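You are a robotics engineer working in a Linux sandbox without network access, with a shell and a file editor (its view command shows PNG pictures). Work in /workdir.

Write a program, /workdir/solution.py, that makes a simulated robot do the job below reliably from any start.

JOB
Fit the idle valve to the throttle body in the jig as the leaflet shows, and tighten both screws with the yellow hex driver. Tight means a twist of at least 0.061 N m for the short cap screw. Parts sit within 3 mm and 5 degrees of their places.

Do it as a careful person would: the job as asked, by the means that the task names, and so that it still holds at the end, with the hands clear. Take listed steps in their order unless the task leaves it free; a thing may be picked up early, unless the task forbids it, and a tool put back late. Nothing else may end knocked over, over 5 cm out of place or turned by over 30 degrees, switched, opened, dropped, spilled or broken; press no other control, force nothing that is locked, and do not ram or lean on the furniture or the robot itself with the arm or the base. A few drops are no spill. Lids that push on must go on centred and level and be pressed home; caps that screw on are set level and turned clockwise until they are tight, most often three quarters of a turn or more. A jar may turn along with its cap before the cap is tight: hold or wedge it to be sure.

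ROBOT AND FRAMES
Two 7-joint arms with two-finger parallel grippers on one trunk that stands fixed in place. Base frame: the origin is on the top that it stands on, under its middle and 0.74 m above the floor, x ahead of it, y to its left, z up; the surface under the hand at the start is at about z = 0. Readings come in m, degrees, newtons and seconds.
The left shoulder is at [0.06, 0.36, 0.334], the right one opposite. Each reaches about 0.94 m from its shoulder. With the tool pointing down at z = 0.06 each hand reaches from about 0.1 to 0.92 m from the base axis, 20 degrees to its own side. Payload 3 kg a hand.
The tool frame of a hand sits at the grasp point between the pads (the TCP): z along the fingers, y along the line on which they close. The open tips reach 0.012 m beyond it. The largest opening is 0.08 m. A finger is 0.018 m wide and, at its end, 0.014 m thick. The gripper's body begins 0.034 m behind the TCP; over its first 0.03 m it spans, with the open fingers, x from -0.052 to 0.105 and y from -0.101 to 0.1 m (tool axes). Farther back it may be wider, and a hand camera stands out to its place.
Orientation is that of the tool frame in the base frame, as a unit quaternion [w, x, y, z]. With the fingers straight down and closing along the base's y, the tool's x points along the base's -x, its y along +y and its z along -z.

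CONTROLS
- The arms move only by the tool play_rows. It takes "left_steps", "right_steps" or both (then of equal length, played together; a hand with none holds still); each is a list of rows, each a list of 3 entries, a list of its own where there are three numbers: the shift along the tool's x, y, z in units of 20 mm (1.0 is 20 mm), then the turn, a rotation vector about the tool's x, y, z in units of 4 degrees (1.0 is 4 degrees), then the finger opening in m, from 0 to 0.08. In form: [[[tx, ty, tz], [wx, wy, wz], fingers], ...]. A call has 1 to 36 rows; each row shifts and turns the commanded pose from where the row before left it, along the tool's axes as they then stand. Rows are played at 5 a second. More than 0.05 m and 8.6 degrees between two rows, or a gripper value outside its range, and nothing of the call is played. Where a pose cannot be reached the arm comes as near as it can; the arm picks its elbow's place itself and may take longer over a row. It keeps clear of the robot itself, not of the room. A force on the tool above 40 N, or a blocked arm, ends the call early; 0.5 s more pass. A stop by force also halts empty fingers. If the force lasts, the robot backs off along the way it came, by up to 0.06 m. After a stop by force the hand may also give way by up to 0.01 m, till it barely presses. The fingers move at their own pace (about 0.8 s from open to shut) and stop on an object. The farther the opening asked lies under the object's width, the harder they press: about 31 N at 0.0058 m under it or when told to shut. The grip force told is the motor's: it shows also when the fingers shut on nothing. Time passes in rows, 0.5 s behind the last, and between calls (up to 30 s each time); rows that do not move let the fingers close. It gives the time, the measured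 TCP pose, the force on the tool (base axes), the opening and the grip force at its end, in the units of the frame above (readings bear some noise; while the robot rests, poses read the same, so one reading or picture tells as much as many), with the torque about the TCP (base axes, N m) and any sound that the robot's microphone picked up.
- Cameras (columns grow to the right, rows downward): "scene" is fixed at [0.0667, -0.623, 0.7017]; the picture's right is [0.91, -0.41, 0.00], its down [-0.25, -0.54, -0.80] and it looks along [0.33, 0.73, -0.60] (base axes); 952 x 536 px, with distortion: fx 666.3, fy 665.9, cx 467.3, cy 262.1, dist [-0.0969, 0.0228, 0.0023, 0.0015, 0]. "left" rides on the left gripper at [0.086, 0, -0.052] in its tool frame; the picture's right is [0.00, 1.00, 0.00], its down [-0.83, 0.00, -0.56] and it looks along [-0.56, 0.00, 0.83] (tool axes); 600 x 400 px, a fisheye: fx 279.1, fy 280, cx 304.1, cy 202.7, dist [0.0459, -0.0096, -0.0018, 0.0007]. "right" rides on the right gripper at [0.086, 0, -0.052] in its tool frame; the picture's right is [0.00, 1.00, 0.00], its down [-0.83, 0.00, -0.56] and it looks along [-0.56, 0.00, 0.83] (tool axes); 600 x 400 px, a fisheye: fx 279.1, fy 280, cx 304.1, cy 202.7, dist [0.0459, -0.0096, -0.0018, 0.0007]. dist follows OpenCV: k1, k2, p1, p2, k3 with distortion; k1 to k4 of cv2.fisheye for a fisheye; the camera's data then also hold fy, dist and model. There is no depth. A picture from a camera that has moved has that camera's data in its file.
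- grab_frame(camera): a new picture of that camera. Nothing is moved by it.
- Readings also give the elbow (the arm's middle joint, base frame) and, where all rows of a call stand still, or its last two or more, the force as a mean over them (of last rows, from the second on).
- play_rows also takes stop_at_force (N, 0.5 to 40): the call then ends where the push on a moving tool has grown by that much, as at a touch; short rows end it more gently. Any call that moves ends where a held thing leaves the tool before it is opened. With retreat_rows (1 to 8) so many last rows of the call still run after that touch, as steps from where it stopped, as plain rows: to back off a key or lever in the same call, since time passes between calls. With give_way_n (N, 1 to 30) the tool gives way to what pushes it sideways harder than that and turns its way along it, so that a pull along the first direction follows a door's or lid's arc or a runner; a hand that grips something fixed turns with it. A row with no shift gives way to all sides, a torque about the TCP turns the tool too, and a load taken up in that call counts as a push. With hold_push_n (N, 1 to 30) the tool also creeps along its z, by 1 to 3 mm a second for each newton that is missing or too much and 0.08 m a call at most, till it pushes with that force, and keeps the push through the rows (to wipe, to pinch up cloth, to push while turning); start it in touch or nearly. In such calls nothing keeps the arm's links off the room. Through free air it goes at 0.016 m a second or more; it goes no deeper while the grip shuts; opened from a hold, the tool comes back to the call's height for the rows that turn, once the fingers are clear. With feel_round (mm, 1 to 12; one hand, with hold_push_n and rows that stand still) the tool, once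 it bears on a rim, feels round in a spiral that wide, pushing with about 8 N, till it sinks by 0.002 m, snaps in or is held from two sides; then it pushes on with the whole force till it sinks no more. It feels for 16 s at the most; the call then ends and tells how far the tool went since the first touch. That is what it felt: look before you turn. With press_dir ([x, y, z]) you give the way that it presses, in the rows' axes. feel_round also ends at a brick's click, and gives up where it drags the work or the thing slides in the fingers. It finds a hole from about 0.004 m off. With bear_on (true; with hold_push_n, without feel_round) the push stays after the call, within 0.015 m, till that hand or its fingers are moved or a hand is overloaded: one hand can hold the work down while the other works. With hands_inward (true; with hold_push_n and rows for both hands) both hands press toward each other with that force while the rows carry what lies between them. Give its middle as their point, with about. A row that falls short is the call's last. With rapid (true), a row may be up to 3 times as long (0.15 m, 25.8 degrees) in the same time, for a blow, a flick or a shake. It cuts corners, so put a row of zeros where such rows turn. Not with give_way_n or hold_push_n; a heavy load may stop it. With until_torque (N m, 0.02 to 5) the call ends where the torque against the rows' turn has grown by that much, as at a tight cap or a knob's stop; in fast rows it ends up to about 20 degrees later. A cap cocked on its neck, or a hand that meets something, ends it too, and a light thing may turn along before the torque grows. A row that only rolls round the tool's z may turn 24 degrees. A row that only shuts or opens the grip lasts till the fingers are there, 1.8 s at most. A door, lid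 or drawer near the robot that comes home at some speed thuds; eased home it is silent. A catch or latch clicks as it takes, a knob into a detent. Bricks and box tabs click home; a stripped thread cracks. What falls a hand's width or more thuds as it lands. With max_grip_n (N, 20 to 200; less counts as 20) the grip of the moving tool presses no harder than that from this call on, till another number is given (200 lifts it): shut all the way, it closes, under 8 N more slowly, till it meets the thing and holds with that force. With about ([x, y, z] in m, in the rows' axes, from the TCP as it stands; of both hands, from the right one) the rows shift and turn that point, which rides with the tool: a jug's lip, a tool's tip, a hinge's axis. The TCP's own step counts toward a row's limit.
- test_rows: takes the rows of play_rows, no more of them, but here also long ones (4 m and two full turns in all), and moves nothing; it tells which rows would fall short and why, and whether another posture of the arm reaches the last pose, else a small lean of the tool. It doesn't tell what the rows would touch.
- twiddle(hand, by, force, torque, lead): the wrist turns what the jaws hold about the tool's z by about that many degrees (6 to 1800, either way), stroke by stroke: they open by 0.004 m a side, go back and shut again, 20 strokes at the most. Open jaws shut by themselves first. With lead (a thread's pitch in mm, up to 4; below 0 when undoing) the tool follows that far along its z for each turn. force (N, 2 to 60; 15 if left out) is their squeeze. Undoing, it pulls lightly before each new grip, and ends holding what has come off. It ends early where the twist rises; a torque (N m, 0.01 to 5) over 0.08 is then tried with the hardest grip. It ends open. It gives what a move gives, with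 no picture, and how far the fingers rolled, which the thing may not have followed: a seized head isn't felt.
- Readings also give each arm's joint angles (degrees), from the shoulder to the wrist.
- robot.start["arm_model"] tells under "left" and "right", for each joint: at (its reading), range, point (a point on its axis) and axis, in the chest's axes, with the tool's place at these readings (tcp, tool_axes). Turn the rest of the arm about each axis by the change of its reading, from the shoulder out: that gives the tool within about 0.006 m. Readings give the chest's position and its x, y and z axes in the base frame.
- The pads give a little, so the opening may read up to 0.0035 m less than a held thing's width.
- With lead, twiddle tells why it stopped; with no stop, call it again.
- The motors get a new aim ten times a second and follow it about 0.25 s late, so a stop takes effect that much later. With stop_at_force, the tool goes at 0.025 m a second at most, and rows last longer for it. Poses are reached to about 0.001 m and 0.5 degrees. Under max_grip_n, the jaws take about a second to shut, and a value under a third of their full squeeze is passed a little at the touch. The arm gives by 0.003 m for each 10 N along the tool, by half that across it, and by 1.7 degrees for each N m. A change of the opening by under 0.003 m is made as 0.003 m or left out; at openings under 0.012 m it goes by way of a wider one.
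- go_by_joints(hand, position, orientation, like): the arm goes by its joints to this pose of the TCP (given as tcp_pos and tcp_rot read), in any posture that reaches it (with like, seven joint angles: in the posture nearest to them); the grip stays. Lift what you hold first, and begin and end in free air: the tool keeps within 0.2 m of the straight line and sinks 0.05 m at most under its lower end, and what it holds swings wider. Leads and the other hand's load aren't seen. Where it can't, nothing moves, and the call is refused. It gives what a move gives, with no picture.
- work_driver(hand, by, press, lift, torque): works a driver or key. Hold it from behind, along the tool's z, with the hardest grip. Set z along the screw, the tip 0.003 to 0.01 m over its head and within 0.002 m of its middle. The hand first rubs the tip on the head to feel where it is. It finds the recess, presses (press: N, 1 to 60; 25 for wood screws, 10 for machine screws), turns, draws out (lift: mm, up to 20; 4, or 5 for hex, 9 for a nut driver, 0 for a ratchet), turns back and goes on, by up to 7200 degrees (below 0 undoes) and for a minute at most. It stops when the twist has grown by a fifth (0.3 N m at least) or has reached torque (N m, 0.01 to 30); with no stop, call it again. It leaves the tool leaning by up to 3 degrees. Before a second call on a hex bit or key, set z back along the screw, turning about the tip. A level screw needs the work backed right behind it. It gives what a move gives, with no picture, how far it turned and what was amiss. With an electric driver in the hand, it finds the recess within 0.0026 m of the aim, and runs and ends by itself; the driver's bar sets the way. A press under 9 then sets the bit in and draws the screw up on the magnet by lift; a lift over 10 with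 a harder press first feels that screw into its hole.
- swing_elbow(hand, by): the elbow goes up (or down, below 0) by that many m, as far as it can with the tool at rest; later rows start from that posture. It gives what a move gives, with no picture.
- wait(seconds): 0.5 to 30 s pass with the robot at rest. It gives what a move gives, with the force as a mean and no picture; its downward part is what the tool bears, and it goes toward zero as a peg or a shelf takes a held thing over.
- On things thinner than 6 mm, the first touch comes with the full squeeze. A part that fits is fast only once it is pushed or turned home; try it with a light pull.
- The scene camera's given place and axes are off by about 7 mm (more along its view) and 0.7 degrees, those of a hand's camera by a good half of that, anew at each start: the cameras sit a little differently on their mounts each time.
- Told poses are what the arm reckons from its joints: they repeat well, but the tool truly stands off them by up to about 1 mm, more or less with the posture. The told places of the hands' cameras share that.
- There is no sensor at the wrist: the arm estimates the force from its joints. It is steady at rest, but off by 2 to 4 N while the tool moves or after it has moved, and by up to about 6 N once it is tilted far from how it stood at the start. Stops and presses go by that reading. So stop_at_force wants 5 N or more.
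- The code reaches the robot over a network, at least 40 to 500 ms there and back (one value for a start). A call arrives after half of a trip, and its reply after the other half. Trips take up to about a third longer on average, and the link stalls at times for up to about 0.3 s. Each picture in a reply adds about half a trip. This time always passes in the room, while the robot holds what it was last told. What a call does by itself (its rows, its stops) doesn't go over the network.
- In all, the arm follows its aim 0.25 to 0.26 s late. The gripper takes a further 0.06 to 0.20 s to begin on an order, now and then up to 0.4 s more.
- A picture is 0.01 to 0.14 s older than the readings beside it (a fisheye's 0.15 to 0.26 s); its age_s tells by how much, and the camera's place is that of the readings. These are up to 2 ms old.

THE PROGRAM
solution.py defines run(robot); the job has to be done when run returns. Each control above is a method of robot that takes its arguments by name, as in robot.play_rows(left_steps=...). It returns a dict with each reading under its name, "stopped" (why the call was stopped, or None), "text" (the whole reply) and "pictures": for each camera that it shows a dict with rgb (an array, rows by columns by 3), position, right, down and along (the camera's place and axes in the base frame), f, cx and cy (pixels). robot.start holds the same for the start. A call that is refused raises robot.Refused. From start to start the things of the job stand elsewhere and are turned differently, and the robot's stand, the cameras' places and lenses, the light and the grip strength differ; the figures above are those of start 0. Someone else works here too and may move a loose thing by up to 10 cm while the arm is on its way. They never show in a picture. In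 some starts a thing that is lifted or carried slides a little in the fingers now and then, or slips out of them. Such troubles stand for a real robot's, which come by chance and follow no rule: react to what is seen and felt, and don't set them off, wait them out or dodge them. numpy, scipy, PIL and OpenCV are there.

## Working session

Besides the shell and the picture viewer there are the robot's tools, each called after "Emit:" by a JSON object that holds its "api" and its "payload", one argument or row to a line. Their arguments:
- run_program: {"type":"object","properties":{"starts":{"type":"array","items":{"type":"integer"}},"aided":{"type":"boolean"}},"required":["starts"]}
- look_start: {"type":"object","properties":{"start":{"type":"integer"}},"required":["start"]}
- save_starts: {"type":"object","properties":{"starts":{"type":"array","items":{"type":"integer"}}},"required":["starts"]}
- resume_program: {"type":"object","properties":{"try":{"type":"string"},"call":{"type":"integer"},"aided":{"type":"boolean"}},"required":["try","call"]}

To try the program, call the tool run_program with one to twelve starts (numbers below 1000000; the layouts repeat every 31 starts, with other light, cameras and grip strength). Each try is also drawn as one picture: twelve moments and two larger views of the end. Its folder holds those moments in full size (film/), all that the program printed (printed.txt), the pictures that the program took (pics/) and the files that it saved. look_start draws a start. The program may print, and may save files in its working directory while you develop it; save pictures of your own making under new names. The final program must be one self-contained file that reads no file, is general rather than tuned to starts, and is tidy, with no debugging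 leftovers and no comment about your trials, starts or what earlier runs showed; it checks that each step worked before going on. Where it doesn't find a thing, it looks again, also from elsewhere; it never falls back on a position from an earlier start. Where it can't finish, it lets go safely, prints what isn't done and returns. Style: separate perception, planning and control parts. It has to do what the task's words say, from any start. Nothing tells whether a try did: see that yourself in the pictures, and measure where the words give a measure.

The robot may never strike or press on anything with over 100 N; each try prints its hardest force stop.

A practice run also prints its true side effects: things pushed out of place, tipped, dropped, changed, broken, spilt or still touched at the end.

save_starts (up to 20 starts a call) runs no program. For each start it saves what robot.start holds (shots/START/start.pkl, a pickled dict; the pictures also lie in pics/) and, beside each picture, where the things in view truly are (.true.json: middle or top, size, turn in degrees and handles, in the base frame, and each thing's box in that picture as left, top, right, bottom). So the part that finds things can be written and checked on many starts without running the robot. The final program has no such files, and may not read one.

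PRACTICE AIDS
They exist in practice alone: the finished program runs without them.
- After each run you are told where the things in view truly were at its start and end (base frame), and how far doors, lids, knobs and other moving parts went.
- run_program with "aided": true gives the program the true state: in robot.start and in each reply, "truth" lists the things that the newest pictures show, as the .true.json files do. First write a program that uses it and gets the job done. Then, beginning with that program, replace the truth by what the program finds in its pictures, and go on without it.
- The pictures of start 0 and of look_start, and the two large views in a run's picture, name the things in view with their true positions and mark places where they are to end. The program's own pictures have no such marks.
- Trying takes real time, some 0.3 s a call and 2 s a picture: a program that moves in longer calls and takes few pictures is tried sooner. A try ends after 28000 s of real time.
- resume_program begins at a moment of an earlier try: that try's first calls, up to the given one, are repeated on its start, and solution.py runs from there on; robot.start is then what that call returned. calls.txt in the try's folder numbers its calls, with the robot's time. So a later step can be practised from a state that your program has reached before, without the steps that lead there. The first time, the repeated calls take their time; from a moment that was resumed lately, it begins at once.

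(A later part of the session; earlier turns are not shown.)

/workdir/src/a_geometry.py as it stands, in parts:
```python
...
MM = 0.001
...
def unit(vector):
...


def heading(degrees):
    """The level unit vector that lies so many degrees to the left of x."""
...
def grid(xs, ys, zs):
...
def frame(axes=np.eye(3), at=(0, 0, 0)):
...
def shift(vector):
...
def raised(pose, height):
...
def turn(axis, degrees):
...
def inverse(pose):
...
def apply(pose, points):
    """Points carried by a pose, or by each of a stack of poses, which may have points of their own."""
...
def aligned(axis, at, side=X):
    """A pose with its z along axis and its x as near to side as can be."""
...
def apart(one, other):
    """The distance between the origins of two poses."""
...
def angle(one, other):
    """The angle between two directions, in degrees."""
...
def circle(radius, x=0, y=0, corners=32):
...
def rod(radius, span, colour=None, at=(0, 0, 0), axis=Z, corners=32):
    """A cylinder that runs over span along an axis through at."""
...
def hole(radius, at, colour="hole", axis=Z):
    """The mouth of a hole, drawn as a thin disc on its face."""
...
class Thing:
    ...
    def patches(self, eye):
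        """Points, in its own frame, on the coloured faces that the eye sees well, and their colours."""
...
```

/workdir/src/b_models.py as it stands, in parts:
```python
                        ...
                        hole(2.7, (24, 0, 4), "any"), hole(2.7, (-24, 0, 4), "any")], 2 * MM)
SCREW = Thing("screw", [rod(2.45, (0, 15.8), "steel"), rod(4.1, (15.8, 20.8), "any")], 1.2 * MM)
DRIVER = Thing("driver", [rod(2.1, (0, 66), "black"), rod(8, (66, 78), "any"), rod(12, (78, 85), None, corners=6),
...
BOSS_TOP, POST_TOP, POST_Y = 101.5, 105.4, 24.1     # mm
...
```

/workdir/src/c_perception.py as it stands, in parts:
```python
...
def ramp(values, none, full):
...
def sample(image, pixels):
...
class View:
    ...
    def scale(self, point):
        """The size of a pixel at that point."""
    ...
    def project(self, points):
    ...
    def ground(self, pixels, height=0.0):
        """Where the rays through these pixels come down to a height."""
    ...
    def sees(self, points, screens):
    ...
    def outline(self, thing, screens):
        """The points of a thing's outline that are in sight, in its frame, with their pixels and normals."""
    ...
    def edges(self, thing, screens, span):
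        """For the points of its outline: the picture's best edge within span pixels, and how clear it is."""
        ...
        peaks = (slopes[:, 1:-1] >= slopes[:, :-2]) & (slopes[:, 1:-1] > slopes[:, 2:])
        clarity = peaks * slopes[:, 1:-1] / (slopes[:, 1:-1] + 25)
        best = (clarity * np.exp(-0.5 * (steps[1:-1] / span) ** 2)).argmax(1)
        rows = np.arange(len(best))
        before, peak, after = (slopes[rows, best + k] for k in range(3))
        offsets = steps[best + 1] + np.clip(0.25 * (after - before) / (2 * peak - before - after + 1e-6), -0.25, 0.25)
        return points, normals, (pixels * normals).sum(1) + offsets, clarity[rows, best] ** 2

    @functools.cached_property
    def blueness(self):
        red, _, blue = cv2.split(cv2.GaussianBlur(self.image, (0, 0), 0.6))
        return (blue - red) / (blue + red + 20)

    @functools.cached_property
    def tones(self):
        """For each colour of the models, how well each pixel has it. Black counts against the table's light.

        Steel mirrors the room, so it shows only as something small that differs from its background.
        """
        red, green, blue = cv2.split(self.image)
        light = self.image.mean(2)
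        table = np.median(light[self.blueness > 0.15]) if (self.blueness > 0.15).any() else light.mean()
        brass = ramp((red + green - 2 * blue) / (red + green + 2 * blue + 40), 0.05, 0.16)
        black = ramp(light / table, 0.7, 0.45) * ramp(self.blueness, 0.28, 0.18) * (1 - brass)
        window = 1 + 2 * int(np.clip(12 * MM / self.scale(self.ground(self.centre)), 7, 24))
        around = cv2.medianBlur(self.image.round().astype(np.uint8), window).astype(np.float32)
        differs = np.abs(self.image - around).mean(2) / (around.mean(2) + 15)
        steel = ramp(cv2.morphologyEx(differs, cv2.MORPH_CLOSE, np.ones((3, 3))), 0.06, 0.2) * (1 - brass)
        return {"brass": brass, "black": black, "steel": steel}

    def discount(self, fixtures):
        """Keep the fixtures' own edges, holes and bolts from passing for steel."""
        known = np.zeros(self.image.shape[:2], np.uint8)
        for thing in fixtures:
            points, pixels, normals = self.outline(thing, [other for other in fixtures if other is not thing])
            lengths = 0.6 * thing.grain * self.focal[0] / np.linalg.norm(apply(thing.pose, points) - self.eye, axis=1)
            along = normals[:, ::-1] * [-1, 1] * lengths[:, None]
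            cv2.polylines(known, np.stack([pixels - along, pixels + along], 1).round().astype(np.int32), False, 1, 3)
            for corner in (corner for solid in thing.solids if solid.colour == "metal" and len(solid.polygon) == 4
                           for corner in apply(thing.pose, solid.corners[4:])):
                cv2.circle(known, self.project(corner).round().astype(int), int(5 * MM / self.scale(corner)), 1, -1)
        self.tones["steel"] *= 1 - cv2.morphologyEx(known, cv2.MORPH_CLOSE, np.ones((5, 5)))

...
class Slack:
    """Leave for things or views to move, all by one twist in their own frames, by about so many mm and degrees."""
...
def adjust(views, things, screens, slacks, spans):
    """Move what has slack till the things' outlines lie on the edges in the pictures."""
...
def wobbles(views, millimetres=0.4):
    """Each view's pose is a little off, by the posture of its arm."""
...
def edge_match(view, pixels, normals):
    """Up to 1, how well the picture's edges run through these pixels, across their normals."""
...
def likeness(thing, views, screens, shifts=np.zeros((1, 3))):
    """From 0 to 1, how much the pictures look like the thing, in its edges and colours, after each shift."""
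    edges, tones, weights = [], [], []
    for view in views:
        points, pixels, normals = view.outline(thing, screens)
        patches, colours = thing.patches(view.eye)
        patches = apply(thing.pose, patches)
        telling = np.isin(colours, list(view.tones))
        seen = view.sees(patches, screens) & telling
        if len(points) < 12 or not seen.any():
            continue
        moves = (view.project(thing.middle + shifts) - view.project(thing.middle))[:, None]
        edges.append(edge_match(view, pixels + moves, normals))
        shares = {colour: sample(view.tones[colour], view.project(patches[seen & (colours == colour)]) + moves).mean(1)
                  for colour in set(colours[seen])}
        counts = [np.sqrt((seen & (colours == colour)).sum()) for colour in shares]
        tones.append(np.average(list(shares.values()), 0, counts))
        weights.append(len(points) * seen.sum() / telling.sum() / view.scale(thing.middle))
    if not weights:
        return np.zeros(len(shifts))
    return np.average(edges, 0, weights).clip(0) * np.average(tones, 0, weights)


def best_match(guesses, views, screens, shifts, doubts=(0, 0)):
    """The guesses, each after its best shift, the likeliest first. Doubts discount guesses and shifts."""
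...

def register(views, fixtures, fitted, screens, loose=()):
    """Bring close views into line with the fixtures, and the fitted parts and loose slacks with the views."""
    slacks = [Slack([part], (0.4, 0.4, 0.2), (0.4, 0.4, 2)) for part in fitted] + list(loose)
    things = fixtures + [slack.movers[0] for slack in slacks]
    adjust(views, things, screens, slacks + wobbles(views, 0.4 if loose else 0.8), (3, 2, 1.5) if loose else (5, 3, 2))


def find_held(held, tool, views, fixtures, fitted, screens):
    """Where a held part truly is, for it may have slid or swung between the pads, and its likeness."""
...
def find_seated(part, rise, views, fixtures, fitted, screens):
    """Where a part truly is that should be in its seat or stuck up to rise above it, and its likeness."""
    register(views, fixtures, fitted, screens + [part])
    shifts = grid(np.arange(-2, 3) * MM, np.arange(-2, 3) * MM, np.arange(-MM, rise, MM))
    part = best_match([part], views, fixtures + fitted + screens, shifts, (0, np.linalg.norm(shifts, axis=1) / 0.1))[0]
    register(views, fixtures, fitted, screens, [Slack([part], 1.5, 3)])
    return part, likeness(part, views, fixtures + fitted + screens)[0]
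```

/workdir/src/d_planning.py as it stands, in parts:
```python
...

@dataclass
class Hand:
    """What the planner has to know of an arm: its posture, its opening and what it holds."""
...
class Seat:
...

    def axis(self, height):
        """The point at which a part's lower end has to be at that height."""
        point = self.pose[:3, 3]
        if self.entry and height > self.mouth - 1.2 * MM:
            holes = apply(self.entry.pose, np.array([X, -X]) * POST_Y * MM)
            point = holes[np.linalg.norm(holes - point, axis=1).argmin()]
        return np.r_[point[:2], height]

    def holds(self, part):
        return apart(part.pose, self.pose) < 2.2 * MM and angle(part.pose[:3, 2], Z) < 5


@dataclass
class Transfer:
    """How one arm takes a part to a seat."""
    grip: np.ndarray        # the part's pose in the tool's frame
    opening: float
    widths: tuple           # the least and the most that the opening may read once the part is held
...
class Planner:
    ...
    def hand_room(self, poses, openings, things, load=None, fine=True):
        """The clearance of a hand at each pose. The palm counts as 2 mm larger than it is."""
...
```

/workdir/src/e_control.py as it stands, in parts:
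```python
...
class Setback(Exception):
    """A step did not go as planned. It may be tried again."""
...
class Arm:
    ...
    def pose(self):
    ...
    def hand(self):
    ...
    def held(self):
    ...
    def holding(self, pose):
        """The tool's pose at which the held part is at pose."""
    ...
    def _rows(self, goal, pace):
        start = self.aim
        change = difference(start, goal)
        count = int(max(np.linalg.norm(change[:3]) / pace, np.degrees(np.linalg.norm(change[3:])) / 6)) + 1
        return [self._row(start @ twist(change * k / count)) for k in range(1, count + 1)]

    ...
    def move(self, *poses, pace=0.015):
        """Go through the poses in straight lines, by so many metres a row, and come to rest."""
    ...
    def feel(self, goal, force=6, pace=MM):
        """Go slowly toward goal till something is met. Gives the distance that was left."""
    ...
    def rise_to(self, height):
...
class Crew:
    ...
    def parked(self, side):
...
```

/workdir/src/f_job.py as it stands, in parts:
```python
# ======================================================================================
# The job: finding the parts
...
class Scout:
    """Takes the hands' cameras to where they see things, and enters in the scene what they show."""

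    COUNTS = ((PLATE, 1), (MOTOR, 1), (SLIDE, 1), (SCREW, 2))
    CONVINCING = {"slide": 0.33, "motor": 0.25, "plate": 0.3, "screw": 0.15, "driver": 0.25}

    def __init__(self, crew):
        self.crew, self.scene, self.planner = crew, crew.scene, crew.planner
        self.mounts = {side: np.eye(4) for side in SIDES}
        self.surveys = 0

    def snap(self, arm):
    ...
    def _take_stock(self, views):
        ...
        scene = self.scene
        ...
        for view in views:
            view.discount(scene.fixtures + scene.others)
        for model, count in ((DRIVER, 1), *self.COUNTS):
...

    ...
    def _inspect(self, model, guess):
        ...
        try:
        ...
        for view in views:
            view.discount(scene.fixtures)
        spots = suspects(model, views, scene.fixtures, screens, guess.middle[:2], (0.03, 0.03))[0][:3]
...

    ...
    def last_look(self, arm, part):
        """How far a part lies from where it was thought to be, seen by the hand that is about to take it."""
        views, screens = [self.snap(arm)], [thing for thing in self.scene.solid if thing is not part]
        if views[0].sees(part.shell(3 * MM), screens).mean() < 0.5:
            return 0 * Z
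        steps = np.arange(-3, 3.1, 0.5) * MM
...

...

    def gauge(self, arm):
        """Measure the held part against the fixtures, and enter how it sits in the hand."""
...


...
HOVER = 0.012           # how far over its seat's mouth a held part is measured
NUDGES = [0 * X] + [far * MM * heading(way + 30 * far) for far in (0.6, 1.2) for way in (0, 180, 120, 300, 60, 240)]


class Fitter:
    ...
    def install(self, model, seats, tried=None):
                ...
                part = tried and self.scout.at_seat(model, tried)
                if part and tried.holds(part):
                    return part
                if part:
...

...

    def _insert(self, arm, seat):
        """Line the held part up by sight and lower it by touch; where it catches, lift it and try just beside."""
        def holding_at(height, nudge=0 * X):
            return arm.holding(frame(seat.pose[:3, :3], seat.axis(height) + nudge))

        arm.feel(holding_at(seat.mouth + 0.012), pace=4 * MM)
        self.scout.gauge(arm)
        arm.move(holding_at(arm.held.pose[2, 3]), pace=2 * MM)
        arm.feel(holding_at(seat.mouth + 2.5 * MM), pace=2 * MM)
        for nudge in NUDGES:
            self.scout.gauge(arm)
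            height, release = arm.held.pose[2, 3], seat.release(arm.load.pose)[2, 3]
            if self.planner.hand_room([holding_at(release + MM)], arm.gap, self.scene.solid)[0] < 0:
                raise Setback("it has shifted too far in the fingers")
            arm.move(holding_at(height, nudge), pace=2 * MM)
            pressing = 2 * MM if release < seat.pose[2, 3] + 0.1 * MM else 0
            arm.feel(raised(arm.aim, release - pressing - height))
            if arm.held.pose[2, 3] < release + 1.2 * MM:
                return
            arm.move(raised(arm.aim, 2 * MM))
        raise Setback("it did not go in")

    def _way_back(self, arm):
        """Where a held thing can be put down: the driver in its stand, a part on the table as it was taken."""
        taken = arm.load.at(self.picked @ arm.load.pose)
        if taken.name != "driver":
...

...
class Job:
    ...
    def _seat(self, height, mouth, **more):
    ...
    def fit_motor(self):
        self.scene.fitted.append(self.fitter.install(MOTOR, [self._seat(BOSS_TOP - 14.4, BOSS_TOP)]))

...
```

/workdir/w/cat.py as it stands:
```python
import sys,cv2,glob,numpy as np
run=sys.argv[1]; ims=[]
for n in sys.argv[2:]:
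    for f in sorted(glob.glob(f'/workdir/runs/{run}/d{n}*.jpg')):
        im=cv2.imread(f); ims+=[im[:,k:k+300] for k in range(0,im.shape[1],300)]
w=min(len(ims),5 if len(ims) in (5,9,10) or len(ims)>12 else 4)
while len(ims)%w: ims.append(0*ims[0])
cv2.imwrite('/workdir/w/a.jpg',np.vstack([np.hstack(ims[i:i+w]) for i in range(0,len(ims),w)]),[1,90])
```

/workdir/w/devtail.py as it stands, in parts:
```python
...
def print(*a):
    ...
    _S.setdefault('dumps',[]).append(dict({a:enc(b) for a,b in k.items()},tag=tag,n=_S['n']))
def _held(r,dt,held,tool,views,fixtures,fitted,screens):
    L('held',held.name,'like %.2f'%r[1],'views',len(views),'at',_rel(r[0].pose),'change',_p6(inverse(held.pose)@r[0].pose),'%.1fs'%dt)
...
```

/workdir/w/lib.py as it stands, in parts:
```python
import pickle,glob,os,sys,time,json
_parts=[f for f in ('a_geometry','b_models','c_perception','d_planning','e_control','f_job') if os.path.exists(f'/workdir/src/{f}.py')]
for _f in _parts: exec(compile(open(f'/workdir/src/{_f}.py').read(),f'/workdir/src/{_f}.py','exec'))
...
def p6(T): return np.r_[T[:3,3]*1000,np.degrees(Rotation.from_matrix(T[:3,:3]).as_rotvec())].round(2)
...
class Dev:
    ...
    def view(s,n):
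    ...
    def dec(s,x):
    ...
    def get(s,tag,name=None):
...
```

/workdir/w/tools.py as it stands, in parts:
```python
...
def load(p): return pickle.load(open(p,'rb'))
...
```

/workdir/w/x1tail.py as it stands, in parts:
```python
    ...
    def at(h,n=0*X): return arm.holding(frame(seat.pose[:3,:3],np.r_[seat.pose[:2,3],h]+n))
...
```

View /workdir/w/a.jpg

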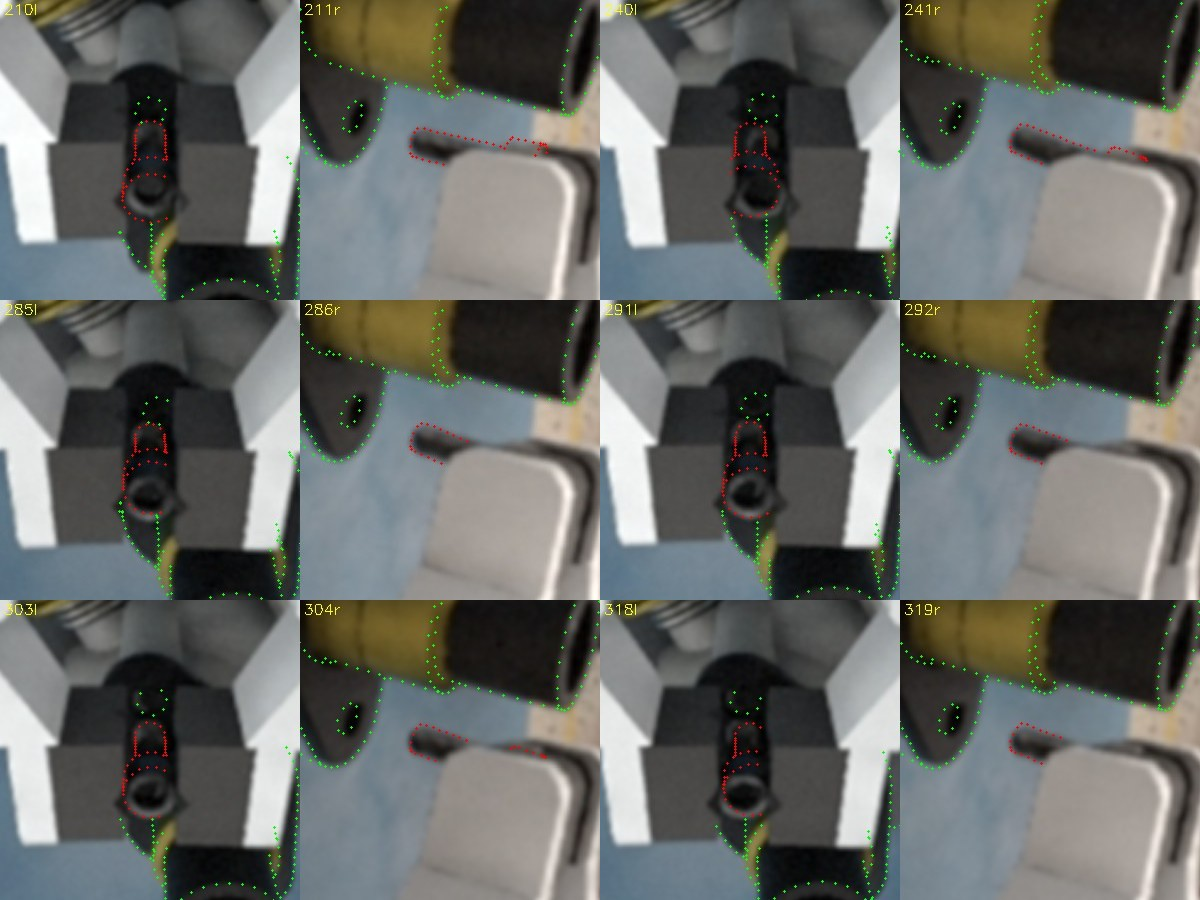

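```bash
cd /workdir
cat > w/ed.py <<'PY'
G,M,C,D,E,F=[f'/workdir/src/{n}.py' for n in ('a_geometry','b_models','c_perception','d_planning','e_control','f_job')]; T='/workdir/w/devtail.py'
def sub(path,old,new,count=1):
    s=open(path).read(); assert s.count(old)>=1,(path,old[:60]); open(path,'w').write(s.replace(old,new,count))
def between(path,a,b,new):
    s=open(path).read(); i=s.index(a); j=s.index(b,i) if b else len(s); open(path,'w').write(s[:i]+new+s[j:])
PY
python3 - <<'PY'
exec(open('/workdir/w/ed.py').read())
between(C,'def find_held(','def find_seated(','''def find_held(held, tool, views, fixtures, fitted, screens, doubt):
    """Where a held part truly is, and its likeness. The first view is that of the hand that holds it.

    It is taken to have slid or swung between the pads only where that fits better by the factor doubt.
    """
    register(views, fixtures, fitted, screens + [held])
    things, pivot = fixtures + fitted + screens, tool @ shift(8 * MM * Z)
    guesses = [held.at(held.pose)]
    if len(views) > 1:
        lever = np.linalg.norm(held.corners - pivot[:3, 3], axis=1).max()
        swings, slides = np.arange(-8, 9), grid(np.arange(-7, 8), (-1, 0, 1), np.arange(-6, 12)) * MM
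        swung = [held.at(pivot @ turn(Y, np.degrees(swing * 1.5 * MM / lever)) @ inverse(pivot) @ held.pose) for swing in swings]
        doubts = np.abs(swings) / 20, np.linalg.norm(slides, axis=1) / 0.04
        guesses += best_match(swung, views, things, slides @ tool[:3, :3].T, doubts)[:3]
    scores = []
    for guess in guesses:
        own = [copy.copy(view) for view in views]
        register(own, fixtures, fitted, screens, [Slack([guess], 1, (0.5, 1, 1))])
        shown = sum(len(view.outline(guess, things)[0]) for view in own)
        scores.append((likeness(guess, own, things)[0], np.sqrt(shown)))
    best = np.argmax(np.prod(scores, 1) * ([doubt] + [1] * len(guesses[1:])))
    return guesses[best], scores[best][0]


''')
PY
cat > w/t12.py <<'PY'
exec(open('/workdir/w/lib.py').read())
_am=np.argmax; LOG=[]
def am(a,*k,**kw):
    if np.ndim(a)==1 and len(a)<=4: LOG.append(np.array(a))
    return _am(a,*k,**kw)
np.argmax=am
rng=np.random.default_rng(0)
def split(d):
    th=d['things']; return th[:2],[t for t in th[2:] if t.name in('slide','motor','plate','screw')],[t for t in th[2:] if t.name in('leaflet','driver')]
for run,name,idx in (('027_start1','slide',[0]),('027_start1','motor',[0,1]),('027_start1','plate',[0,1]),('027_start47','slide',[0,1]),('027_start47','motor',[0]),('027_start47','plate',[0,1]),('027_start47','screw',[0,1,4]),('028_start47','screw',[0,1,2,5,9])):
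    D=Dev(run); ds=[d for d in D.dumps if d['tag']=='held' and d['held'][1]==name]
    for i in idx:
        if i>=len(ds): continue
        out=[]
        for pert in (None,(0,0,4,0),(3,0,0,0),(0,0,2,8)):
            d={k:D.dec(v) for k,v in ds[i].items()}; vs=sorted(d['views'],key=lambda v:apart(v.tool,d['tool'])); held=d['held']; tool=d['tool']
            if pert and len(vs)<2: break
            h=held
            if pert:
                pv=tool@shift(8*MM*Z); h=held.at(pv@shift(-np.array(pert[:3])*MM)@turn(Y,-pert[3])@inverse(pv)@held.pose)
            f,s=find_held(h,tool,vs,*split(d),1.0); c=p6(inverse(held.pose)@f.pose)
            out.append('%s %.2f r%.2f'%(c[[0,1,2,4]].round(1),s,LOG[-1][1:].max()/LOG[-1][0] if len(LOG[-1])>1 else 0))
        print(run[2:],name,d['n'],' | '.join(out))
PY
python3 w/t12.py
```

```text
7_start1 slide 67 [ 0.6  0.4 -0.1 -0.3] 0.39 r0.00
7_start1 motor 153 [ 0.4 -0.4 -0.7  0.8] 0.59 r1.00 | [ 1.2 -0.1 -0.9 -0.2] 0.59 r1.92 | [ 0.6 -0.4 -0.7  0.9] 0.59 r1.49 | [ 0.8 -0.3 -0.8  0.3] 0.59 r2.62
7_start1 motor 157 [-0.  -0.1  0.1 -0.2] 0.57 r1.00 | [ 0.2 -0.1  0.1 -0.7] 0.57 r1.88 | [-0.  -0.1  0.1 -0.2] 0.58 r1.48 | [ 0.5 -0.1  0.  -1. ] 0.57 r2.68
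7_start1 plate 199 [ 0.2 -0.2 -0.1  0.2] 0.52 r1.00 | [ 0.3 -0.2 -0.1 -0.4] 0.52 r1.86 | [-0.  -0.2 -0.1 -0.5] 0.52 r1.04 | [ 0.4 -0.2 -0.   0.2] 0.51 r1.53
7_start1 plate 203 [ 0.8 -0.1  0.   1.6] 0.48 r1.05 | [ 0.6 -0.1  0.2  1.5] 0.48 r2.09 | [ 0.7 -0.2 -1.  -3. ] 0.49 r1.05 | [ 0.8 -0.2 -0.9 -3.4] 0.49 r1.68
7_start47 slide 71 [ 0.3 -0.   0.1 -0.1] 0.52 r1.00 | [-0.1 -0.1  1.  -0.5] 0.50 r2.05 | [ 0.3 -0.   0.1 -0.1] 0.53 r1.59 | [ 0.4 -0.   0.1 -0.2] 0.52 r1.58
7_start47 slide 75 [-1.2 -0.3 -0.   3.6] 0.55 r1.06 | [-1.4 -0.4 -0.2  4. ] 0.56 r2.96 | [-1.1 -0.3 -0.   3.3] 0.55 r1.23 | [-1.3 -0.4 -0.1  3.7] 0.56 r2.21
7_start47 motor 125 [ 0.5  0.1 -0.7 -0.1] 0.56 r1.00 | [ 0.9  0.1 -0.7 -0.8] 0.55 r2.28 | [ 0.3  0.1 -0.7  0.2] 0.56 r1.60 | [ 1.3  0.2 -0.6 -1.4] 0.55 r3.13
7_start47 plate 169 [-0.   0.  -0.1 -1.2] 0.57 r1.00 | [ 0.1  0.  -0.  -1.1] 0.58 r1.93 | [ 0.9 -0.1 -0.3 -0.2] 0.57 r0.99 | [-0.1  0.   0.2 -0.5] 0.58 r1.63
7_start47 plate 173 [-0.   0.1  0.4  0.9] 0.58 r1.00 | [0.  0.1 0.4 1. ] 0.59 r1.75 | [-0.   0.1  0.4  0.9] 0.58 r1.02 | [ 1.1  0.2 -1.2 -4.4] 0.58 r1.63
7_start47 screw 212 [-0.1 -0.7  0.3  0.4] 0.60 r1.08 | [-0.1 -0.7  0.3  0.4] 0.60 rinf | [-1.  -0.6 -0.  14.3] 0.50 r3.37 | [-0.2 -0.2  0.1  0.2] 0.61 r3.06
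7_start47 screw 216 [-9.5 -0.4  3.4 21.1] 0.18 rinf | [-0.9  0.  -1.9 -0.1] 0.12 rinf | [  1.1   1.6  -3.9 -10.8] 0.35 rinf | [ 4.4 -0.1  0.6 -8. ] 0.20 r0.53
7_start47 screw 261 [-0.2  0.  -0.1  0. ] 0.00 r0.00
8_start47 screw 211 [-1.1 -1.1  0.6  3.9] 0.78 r1.07 | [-0.8 -1.   0.2  4.7] 0.77 r772.83 | [-0.7  0.7 -0.3  3.8] 0.78 r2.93 | [-0.4  0.6 -0.4  0.4] 0.69 r8.46
8_start47 screw 214 [-0.5 -0.1 -0.2  8.5] 0.84 r2.85 | [-0.4  0.6 -0.4  8.3] 0.84 r774.04 | [-0.5 -0.1 -0.1  7. ] 0.84 r2.82 | [-0.4  0.6 -0.4  8.3] 0.84 r8.65
8_start47 screw 241 [-0.7 -0.4 -0.3  8.6] 0.85 r2.60 | [-0.5  1.3 -0.8  7.6] 0.79 r304.77 | [-0.7 -0.4 -0.3  7.2] 0.78 r3.10 | [-0.7 -0.4 -0.2  8.2] 0.80 r5.17
8_start47 screw 286 [ 0.5 -0.2 -0.3  4.4] 0.83 r2.93 | [ 0.4  0.4 -0.3  7.7] 0.79 r56.59 | [ 0.3 -0.9  0.1  3.3] 0.74 r2.04 | [ 0.4 -0.1 -0.   3.6] 0.75 r6.89
8_start47 screw 309 [ 0.8  0.4 -0.2  5. ] 0.73 r2.09 | [ 0.6 -0.1  0.4  4. ] 0.71 r3.99 | [ 1.2  0.2 -0.6 -3. ] 0.41 r1.22 | [ 0.6 -0.1  0.4  4. ] 0.71 r4.58/workdir/w/t12.py:22: RuntimeWarning: divide by zero encountered in scalar divide
  out.append('%s %.2f r%.2f'%(c[[0,1,2,4]].round(1),s,LOG[-1][1:].max()/LOG[-1][0] if len(LOG[-1])>1 else 0))
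```

```bash
cd /workdir; grep "examine\|inspect screw" runs/027_start47/log.txt | tail -32 | cut -c1-110; python3 w/cat.py 027_start47 0455 0499 0507 0512
```

```text
[c455 t860 r774] inspect screw None 12s
[c462 t872 r783]    examine screw 0.12 [-341.  128.    3.] tilt 84 2
[c462 t872 r783]    examine screw 0.00 [-344.  129.    3.] tilt 84 2
[c462 t872 r783] inspect screw None 9s
[c488 t913 r817]    examine screw 0.00 [ 24. -19.  16.] tilt 84 10
[c488 t913 r818]    examine screw 0.08 [-341.  124.    4.] tilt 83 10
[c488 t913 r818]    examine screw 0.09 [145. 195.   3.] tilt 86 10
[c488 t913 r818]    examine screw 0.09 [145. 194.   3.] tilt 86 10
[c488 t913 r818]    examine screw 0.04 [-15. 671.   3.] tilt 85 10
[c488 t913 r819]    examine screw 0.08 [144. 230.   4.] tilt 82 10
[c488 t913 r819]    examine screw 0.05 [146. 156.   3.] tilt 86 10
[c488 t913 r820]    examine screw 0.22 [-20. -26.  16.] tilt 83 10
[c488 t913 r821]    examine screw 0.00 [31. 22. 15.] tilt 84 10
[c488 t913 r821]    examine screw 0.04 [146. 132.   3.] tilt 86 10
[c499 t944 r839]    examine screw 0.00 [-18. -17.  16.] tilt 83 2
[c499 t944 r839]    examine screw 0.00 [-33.   3.  16.] tilt 82 2
[c499 t944 r840]    examine screw 0.01 [ 19. -51.  16.] tilt 84 2
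[c499 t944 r840]    examine screw 0.00 [-20. -21.  15.] tilt 86 2
[c499 t944 r840] inspect screw None 19s
[c507 t961 r851]    examine screw 0.13 [146. 164.   4.] tilt 81 2
[c507 t961 r851]    examine screw 0.12 [145. 218.   4.] tilt 82 2
[c507 t961 r851]    examine screw 0.12 [145. 218.   4.] tilt 83 2
[c507 t961 r851]    examine screw 0.10 [145. 198.   3.] tilt 84 2
[c507 t961 r851] inspect screw None 11s
[c512 t969 r857]    examine screw 0.18 [144. 252.   4.] tilt 82 2
[c512 t969 r858]    examine screw 0.15 [149. 203.   5.] tilt 80 2
[c512 t969 r858]    examine screw 0.11 [144. 226.   4.] tilt 81 2
[c512 t969 r858] inspect screw [148.36 242.88   2.45] ax[-23.7  51.6   7.9] x-155 7s
[c535 t1018 r894]    examine screw 0.00 [152. 248.   4.] tilt 82 2
[c535 t1018 r894]    examine screw 0.00 [154. 239.   3.] tilt 84 2
[c535 t1018 r894]    examine screw 0.11 [147. 251.   3.] tilt 85 2
[c535 t1018 r894] inspect screw None 7s
```

View /workdir/w/a.jpg

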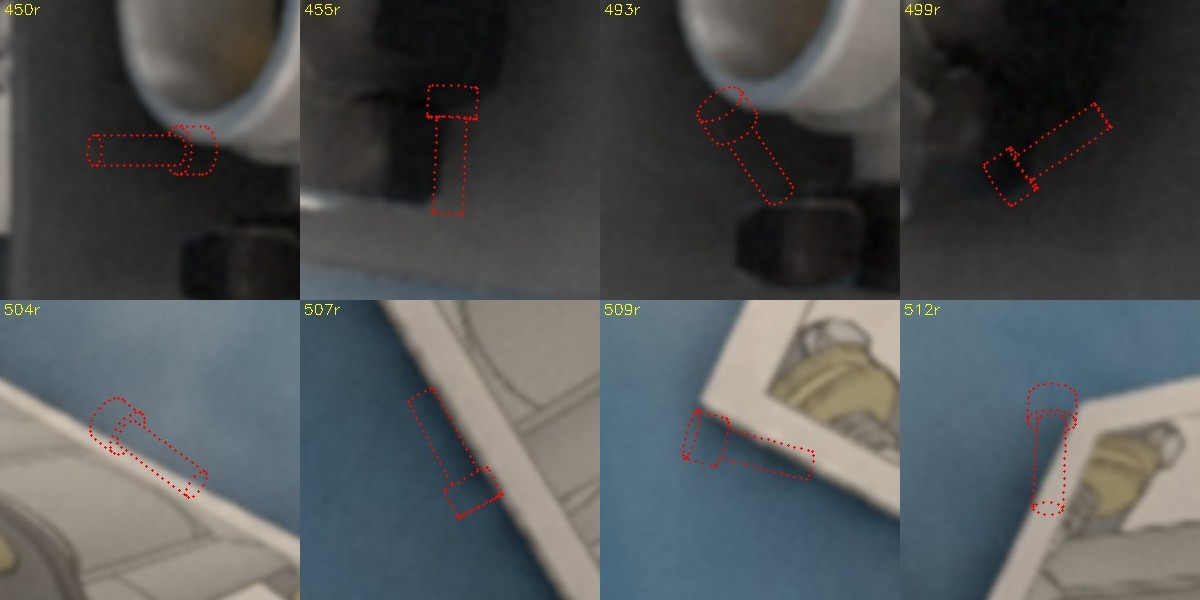

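```bash
cd /workdir; python3 - <<'PY'
exec(open('/workdir/w/ed.py').read())
sub(M,'''rod(4.1, (15.8, 20.8), "any")], 1.2 * MM)''','''rod(4.1, (15.8, 20.8), "any"), hole(2.3, (0, 0, 20.8), "any")], 1.2 * MM)''')
between(C,'''    @functools.cached_property
    def tones(self):''','''        known = np.zeros(self.image.shape[:2], np.uint8)''','''    @functools.cached_property
    def tones(self):
        """For colours of the models, how well each pixel has them. Black counts against the table's light."""
        red, green, blue = cv2.split(self.image)
        light = self.image.mean(2)
        table = np.median(light[self.blueness > 0.15]) if (self.blueness > 0.15).any() else light.mean()
        brass = ramp((red + green - 2 * blue) / (red + green + 2 * blue + 40), 0.05, 0.16)
        black = ramp(light / table, 0.7, 0.45) * ramp(self.blueness, 0.28, 0.18) * (1 - brass)
        return {"brass": brass, "black": black}

    def mark_steel(self, fixtures):
        """Add the tone of steel that lies about.

        Steel mirrors the room, so it shows only as something small that differs from its background
        and is not one of the fixtures' own edges, holes or bolts.
        """
        window = 1 + 2 * int(np.clip(12 * MM / self.scale(self.ground(self.centre)), 7, 24))
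        around = cv2.medianBlur(self.image.round().astype(np.uint8), window).astype(np.float32)
        differs = np.abs(self.image - around).mean(2) / (around.mean(2) + 15)
        steel = ramp(cv2.morphologyEx(differs, cv2.MORPH_CLOSE, np.ones((3, 3))), 0.06, 0.2) * (1 - self.tones["brass"])
''')
sub(C,'''        self.tones["steel"] *= 1 - cv2''','''        self.tones["steel"] = steel * (1 - cv2''')
sub(C,'''cv2.MORPH_CLOSE, np.ones((5, 5)))''','''cv2.MORPH_CLOSE, np.ones((5, 5))))''')
between(C,'''        telling = np.isin(colours''','''    if not weights:''','''        telling = np.isin(colours, list(view.tones))
        seen = view.sees(patches, screens) & telling
        if len(points) < 12 or (telling.any() and not seen.any()):
            continue
        moves = (view.project(thing.middle + shifts) - view.project(thing.middle))[:, None]
        edges.append(edge_match(view, pixels + moves, normals))
        shares = {colour: sample(view.tones[colour], view.project(patches[seen & (colours == colour)]) + moves).mean(1)
                  for colour in set(colours[seen])}
        counts = [np.sqrt((seen & (colours == colour)).sum()) for colour in shares]
        tones.append(np.average(list(shares.values()), 0, counts) if shares else np.ones(len(shifts)))
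        weights.append(len(points) * (seen.sum() / telling.sum() if shares else 1) / view.scale(thing.middle))
''')
between(C,'def register(','def find_held(','''def register(views, fixtures, fitted, screens, loose=()):
    """Bring close views into line with the fixtures, and loose slacks with the views. A fitted plate may turn."""
    slacks = [Slack([part], 0, (0, 0, 2)) for part in fitted if part.name == "plate"] + list(loose)
    things = fixtures + fitted + [slack.movers[0] for slack in loose]
    adjust(views, things, screens, slacks + wobbles(views, 0.4 if loose else 0.8), (3, 2, 1.5) if loose else (5, 3, 2))


''')
sub(C,'''    best = np.argmax(np.prod(scores, 1) * ([doubt] + [1] * len(guesses[1:])))
    return guesses[best], scores[best][0]
''','''    best = np.argmax(np.prod(scores, 1) * ([doubt] + [score > 0.3 for score, _ in scores[1:]]))
    return guesses[best], scores[best][0]
''')
sub(C,'''"""Where a held part truly is, and its likeness. The first view is that of the hand that holds it.''','''"""Where a held part truly is, and its likeness.''')
sub(C,'[Slack([part], 1.5, 3)])','[Slack([part], 1.5, (1.5, 1.5, 4))])')
between(D,'    def axis(self, height):','@dataclass\nclass Transfer','''    def axis(self, height):
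        """The point at which a part's lower end has to be at that height."""
        point = self.pose[:3, 3]
        if self.entry and height > self.mouth - 2 * MM:
            holes = apply(self.entry.pose, np.array([X, -X]) * POST_Y * MM)
            point = holes[np.linalg.norm(holes - point, axis=1).argmin()]
        return np.r_[point[:2], height]

    def holds(self, part):
        return apart(part.pose, self.pose) < 2.2 * MM and angle(part.pose[:3, 2], Z) < 8

    def home(self, part):
        """A part that this seat holds, turned as it was seen. The seat's own place is known better."""
        return part.at(aligned(Z, self.pose[:3, 3], part.pose[:3, 0]))


''')
s=open(F).read()
s=s.replace("view.discount(scene.fixtures + scene.others)","view.mark_steel(scene.fixtures + scene.others)").replace("view.discount(scene.fixtures)","view.mark_steel(scene.fixtures + scene.others)")
open(F,'w').write(s)
sub(F,'"screw": 0.15,','"screw": 0.19,')
sub(F,'''        views, screens = [self.snap(arm)], [thing for thing in self.scene.solid if thing is not part]
''','''        views, screens = [self.snap(arm)], [thing for thing in self.scene.solid if thing is not part]
        views[0].mark_steel(self.scene.fixtures)
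''')
between(F,'    def gauge(self, arm):','# ======','''    def gauge(self, arm, doubt=1.2):
        """Measure the held part against the fixtures, and enter how it sits in the hand."""
        scene = self.scene
        views = [self.snap(each) for each in self.crew.arms.values() if not self.crew.parked(each.side)]
        held, score = find_held(arm.held, arm.pose, views, scene.fixtures, scene.fitted, scene.others, doubt)
        if score > 0.2:
            arm.load = held.at(inverse(arm.pose) @ held.pose)


''')
sub(F,'''                if part and tried.holds(part):
                    return part''','''                if part and tried.holds(part):
                    return tried.home(part)''')
sub(F,'''NUDGES = [0 * X] + [far * MM * heading(way + 30 * far) for far in (0.6, 1.2) for way in (0, 180, 120, 300, 60, 240)]
''','''

def ring(radius, count=6, first=0):
    """Level shifts round a circle."""
    return [radius * MM * heading(first + 360 * k / count) for k in range(count)]
''')
between(F,'    def _insert(self, arm, seat):','    def _way_back(','''    def _insert(self, arm, seat):
        """Line the held part up by sight and lower it by touch; where it catches, lift it and try just beside."""
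        def holding_at(point):
            return arm.holding(frame(seat.pose[:3, :3], point))

        hover = seat.mouth + HOVER
        for doubt, nudges in ((1.2, ring(0, 2)), (1.0, ring(0, 1) + ring(1.1)), (1.0, ring(0, 1) + ring(2.2, 10))):
            arm.feel(holding_at(seat.axis(hover)), force=8, pace=4 * MM)
            self.scout.gauge(arm, doubt)
            release = seat.release(arm.load.pose)[2, 3]
            if self.planner.hand_room([holding_at(seat.axis(release + MM))], arm.gap, self.scene.solid)[0] < 0:
                raise Setback("it has shifted too far in the fingers")
            arm.move(holding_at(seat.axis(arm.held.pose[2, 3])), pace=2 * MM)
            caught, pressing = seat.mouth + MM, 2 * MM if release < seat.pose[2, 3] + 0.1 * MM else 0
            for nudge in nudges:
                arm.feel(holding_at(seat.axis(caught) + 2 * MM * Z + nudge), force=8, pace=3 * MM)
                arm.feel(raised(arm.aim, release - pressing - arm.held.pose[2, 3]))
                caught = arm.held.pose[2, 3]
                if caught < release + 1.8 * MM:
                    return
                arm.move(raised(arm.aim, 2 * MM))
            arm.rise_to(arm.aim[2, 3] + hover - arm.held.pose[2, 3])
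        raise Setback("it did not go in")

''')
sub(F,'self._seat(BOSS_TOP - 14.4, BOSS_TOP)','self._seat(BOSS_TOP - 14.2, BOSS_TOP)')
sub(T,"def _held(r,dt,held,tool,views,fixtures,fitted,screens):","def _held(r,dt,held,tool,views,fixtures,fitted,screens,doubt):")
sub(E,'''        start = self.aim
        way = unit(goal[:3, 3] - start[:3, 3])
''','''        start = self.aim
        way = unit(goal[:3, 3] - start[:3, 3] - 1e-9 * Z)
''')
PY
cat > w/t13.py <<'PY'
exec(open('/workdir/w/lib.py').read())
def split(d):
    th=d['things']; return th[:2],[t for t in th[2:] if t.name in('slide','motor','plate','screw')],[t for t in th[2:] if t.name in('leaflet','driver')]
for run in sys.argv[1:]:
  for d in Dev(run).get('seated'):
    f,s=find_seated(d['part'],.012 if d['part'].name=='screw' else .03,d['views'],*split(d)); print(d['n'],f.name,'%.2f'%s,p6(inverse(d['part'].pose)@f.pose))
PY
python3 w/t13.py 027_start47 027_start1; python3 w/t12.py 2>&1 | grep screw
```

```text
144 motor 0.67 [-0.19  0.14  0.29 -0.02  0.08  1.93]
186 plate 0.61 [ 1.22 -0.11 -0.66 -2.58  0.59  0.71]
237 screw 0.20 [ 1.72  2.41 -0.56  0.11  0.34 -0.03]
296 screw 0.06 [-2.26 -0.84  3.98 -0.1   0.21 -0.03]
392 screw 0.04 [-2.25 -0.87  3.93  0.06  0.07  0.05]
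448 screw 0.07 [-2.47 -1.28 -1.53 -0.11  0.07  0.29]
168 motor 0.64 [-0.43  0.37  0.3  -0.04  0.01 -1.51]
215 plate 0.60 [-0.15  0.09 -0.13 -1.86 -0.05 -0.23]
7_start47 screw 212 [-0.2 -0.3  0.3  0.2] 0.48 r1.00 | [-0.5 -0.2 -0.2  0.1] 0.49 r7.52 | [-0.5 -0.2 -0.2  0.1] 0.49 r1.68 | [ 0.3 -0.8 -1.  -3.8] 0.46 r2.05
7_start47 screw 216 [-0.9 -0.  -1.8 -0.3] 0.48 r1.10 | [-0.3 -0.  -3.  -4.2] 0.49 r2.74 | [-3.1 -0.2 -3.3  3.6] 0.52 r1.08 | [-0.2 -0.  -2.5 -3.8] 0.48 r1.52
7_start47 screw 261 [-0.3  0.  -0.  -0.3] 0.63 r0.00
8_start47 screw 211 [-0.  -0.8 -0.1 -3.2] 0.50 r1.02 | [-0.1 -0.8  0.  -2.9] 0.50 r6.37 | [-0.7 -0.6 -0.1  0. ] 0.51 r1.38 | [-0.  -0.8 -0.2 -3.3] 0.50 r4.48
8_start47 screw 214 [ 0.3  0.2 -0.4  0.8] 0.46 r1.13 | [ 0.4  0.2 -0.3  0.8] 0.46 r3.52 | [ 0.4  0.2 -0.4  0.8] 0.46 r1.27 | [ 0.4  0.2 -0.3  0.8] 0.46 r2.87
8_start47 screw 241 [ 0.4 -0.2 -0.7  0.3] 0.50 r1.34 | [ 0.4 -0.2 -0.6  0.3] 0.50 r2.83 | [-0.3 -0.3 -0.4  3.9] 0.52 r1.15 | [ 0.4 -0.2 -0.6  0.4] 0.50 r2.45
8_start47 screw 286 [ 1.3  0.1 -1.1 -3.2] 0.51 r1.39 | [ 1.3  0.2 -0.8 -2.9] 0.51 r2.25 | [ 1.2  0.1 -0.8 -2.6] 0.51 r1.05 | [ 1.3  0.1 -1.5 -3.7] 0.51 r2.79
8_start47 screw 309 [ 1.4  0.2 -0.8 -3.4] 0.49 r1.01 | [ 0.9  0.2 -0.1  0.3] 0.51 r1.64 | [ 1.3  0.2 -0.6 -2.8] 0.50 r1.10 | [ 0.9  0.2 -0.1  0.3] 0.51 r2.19
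```

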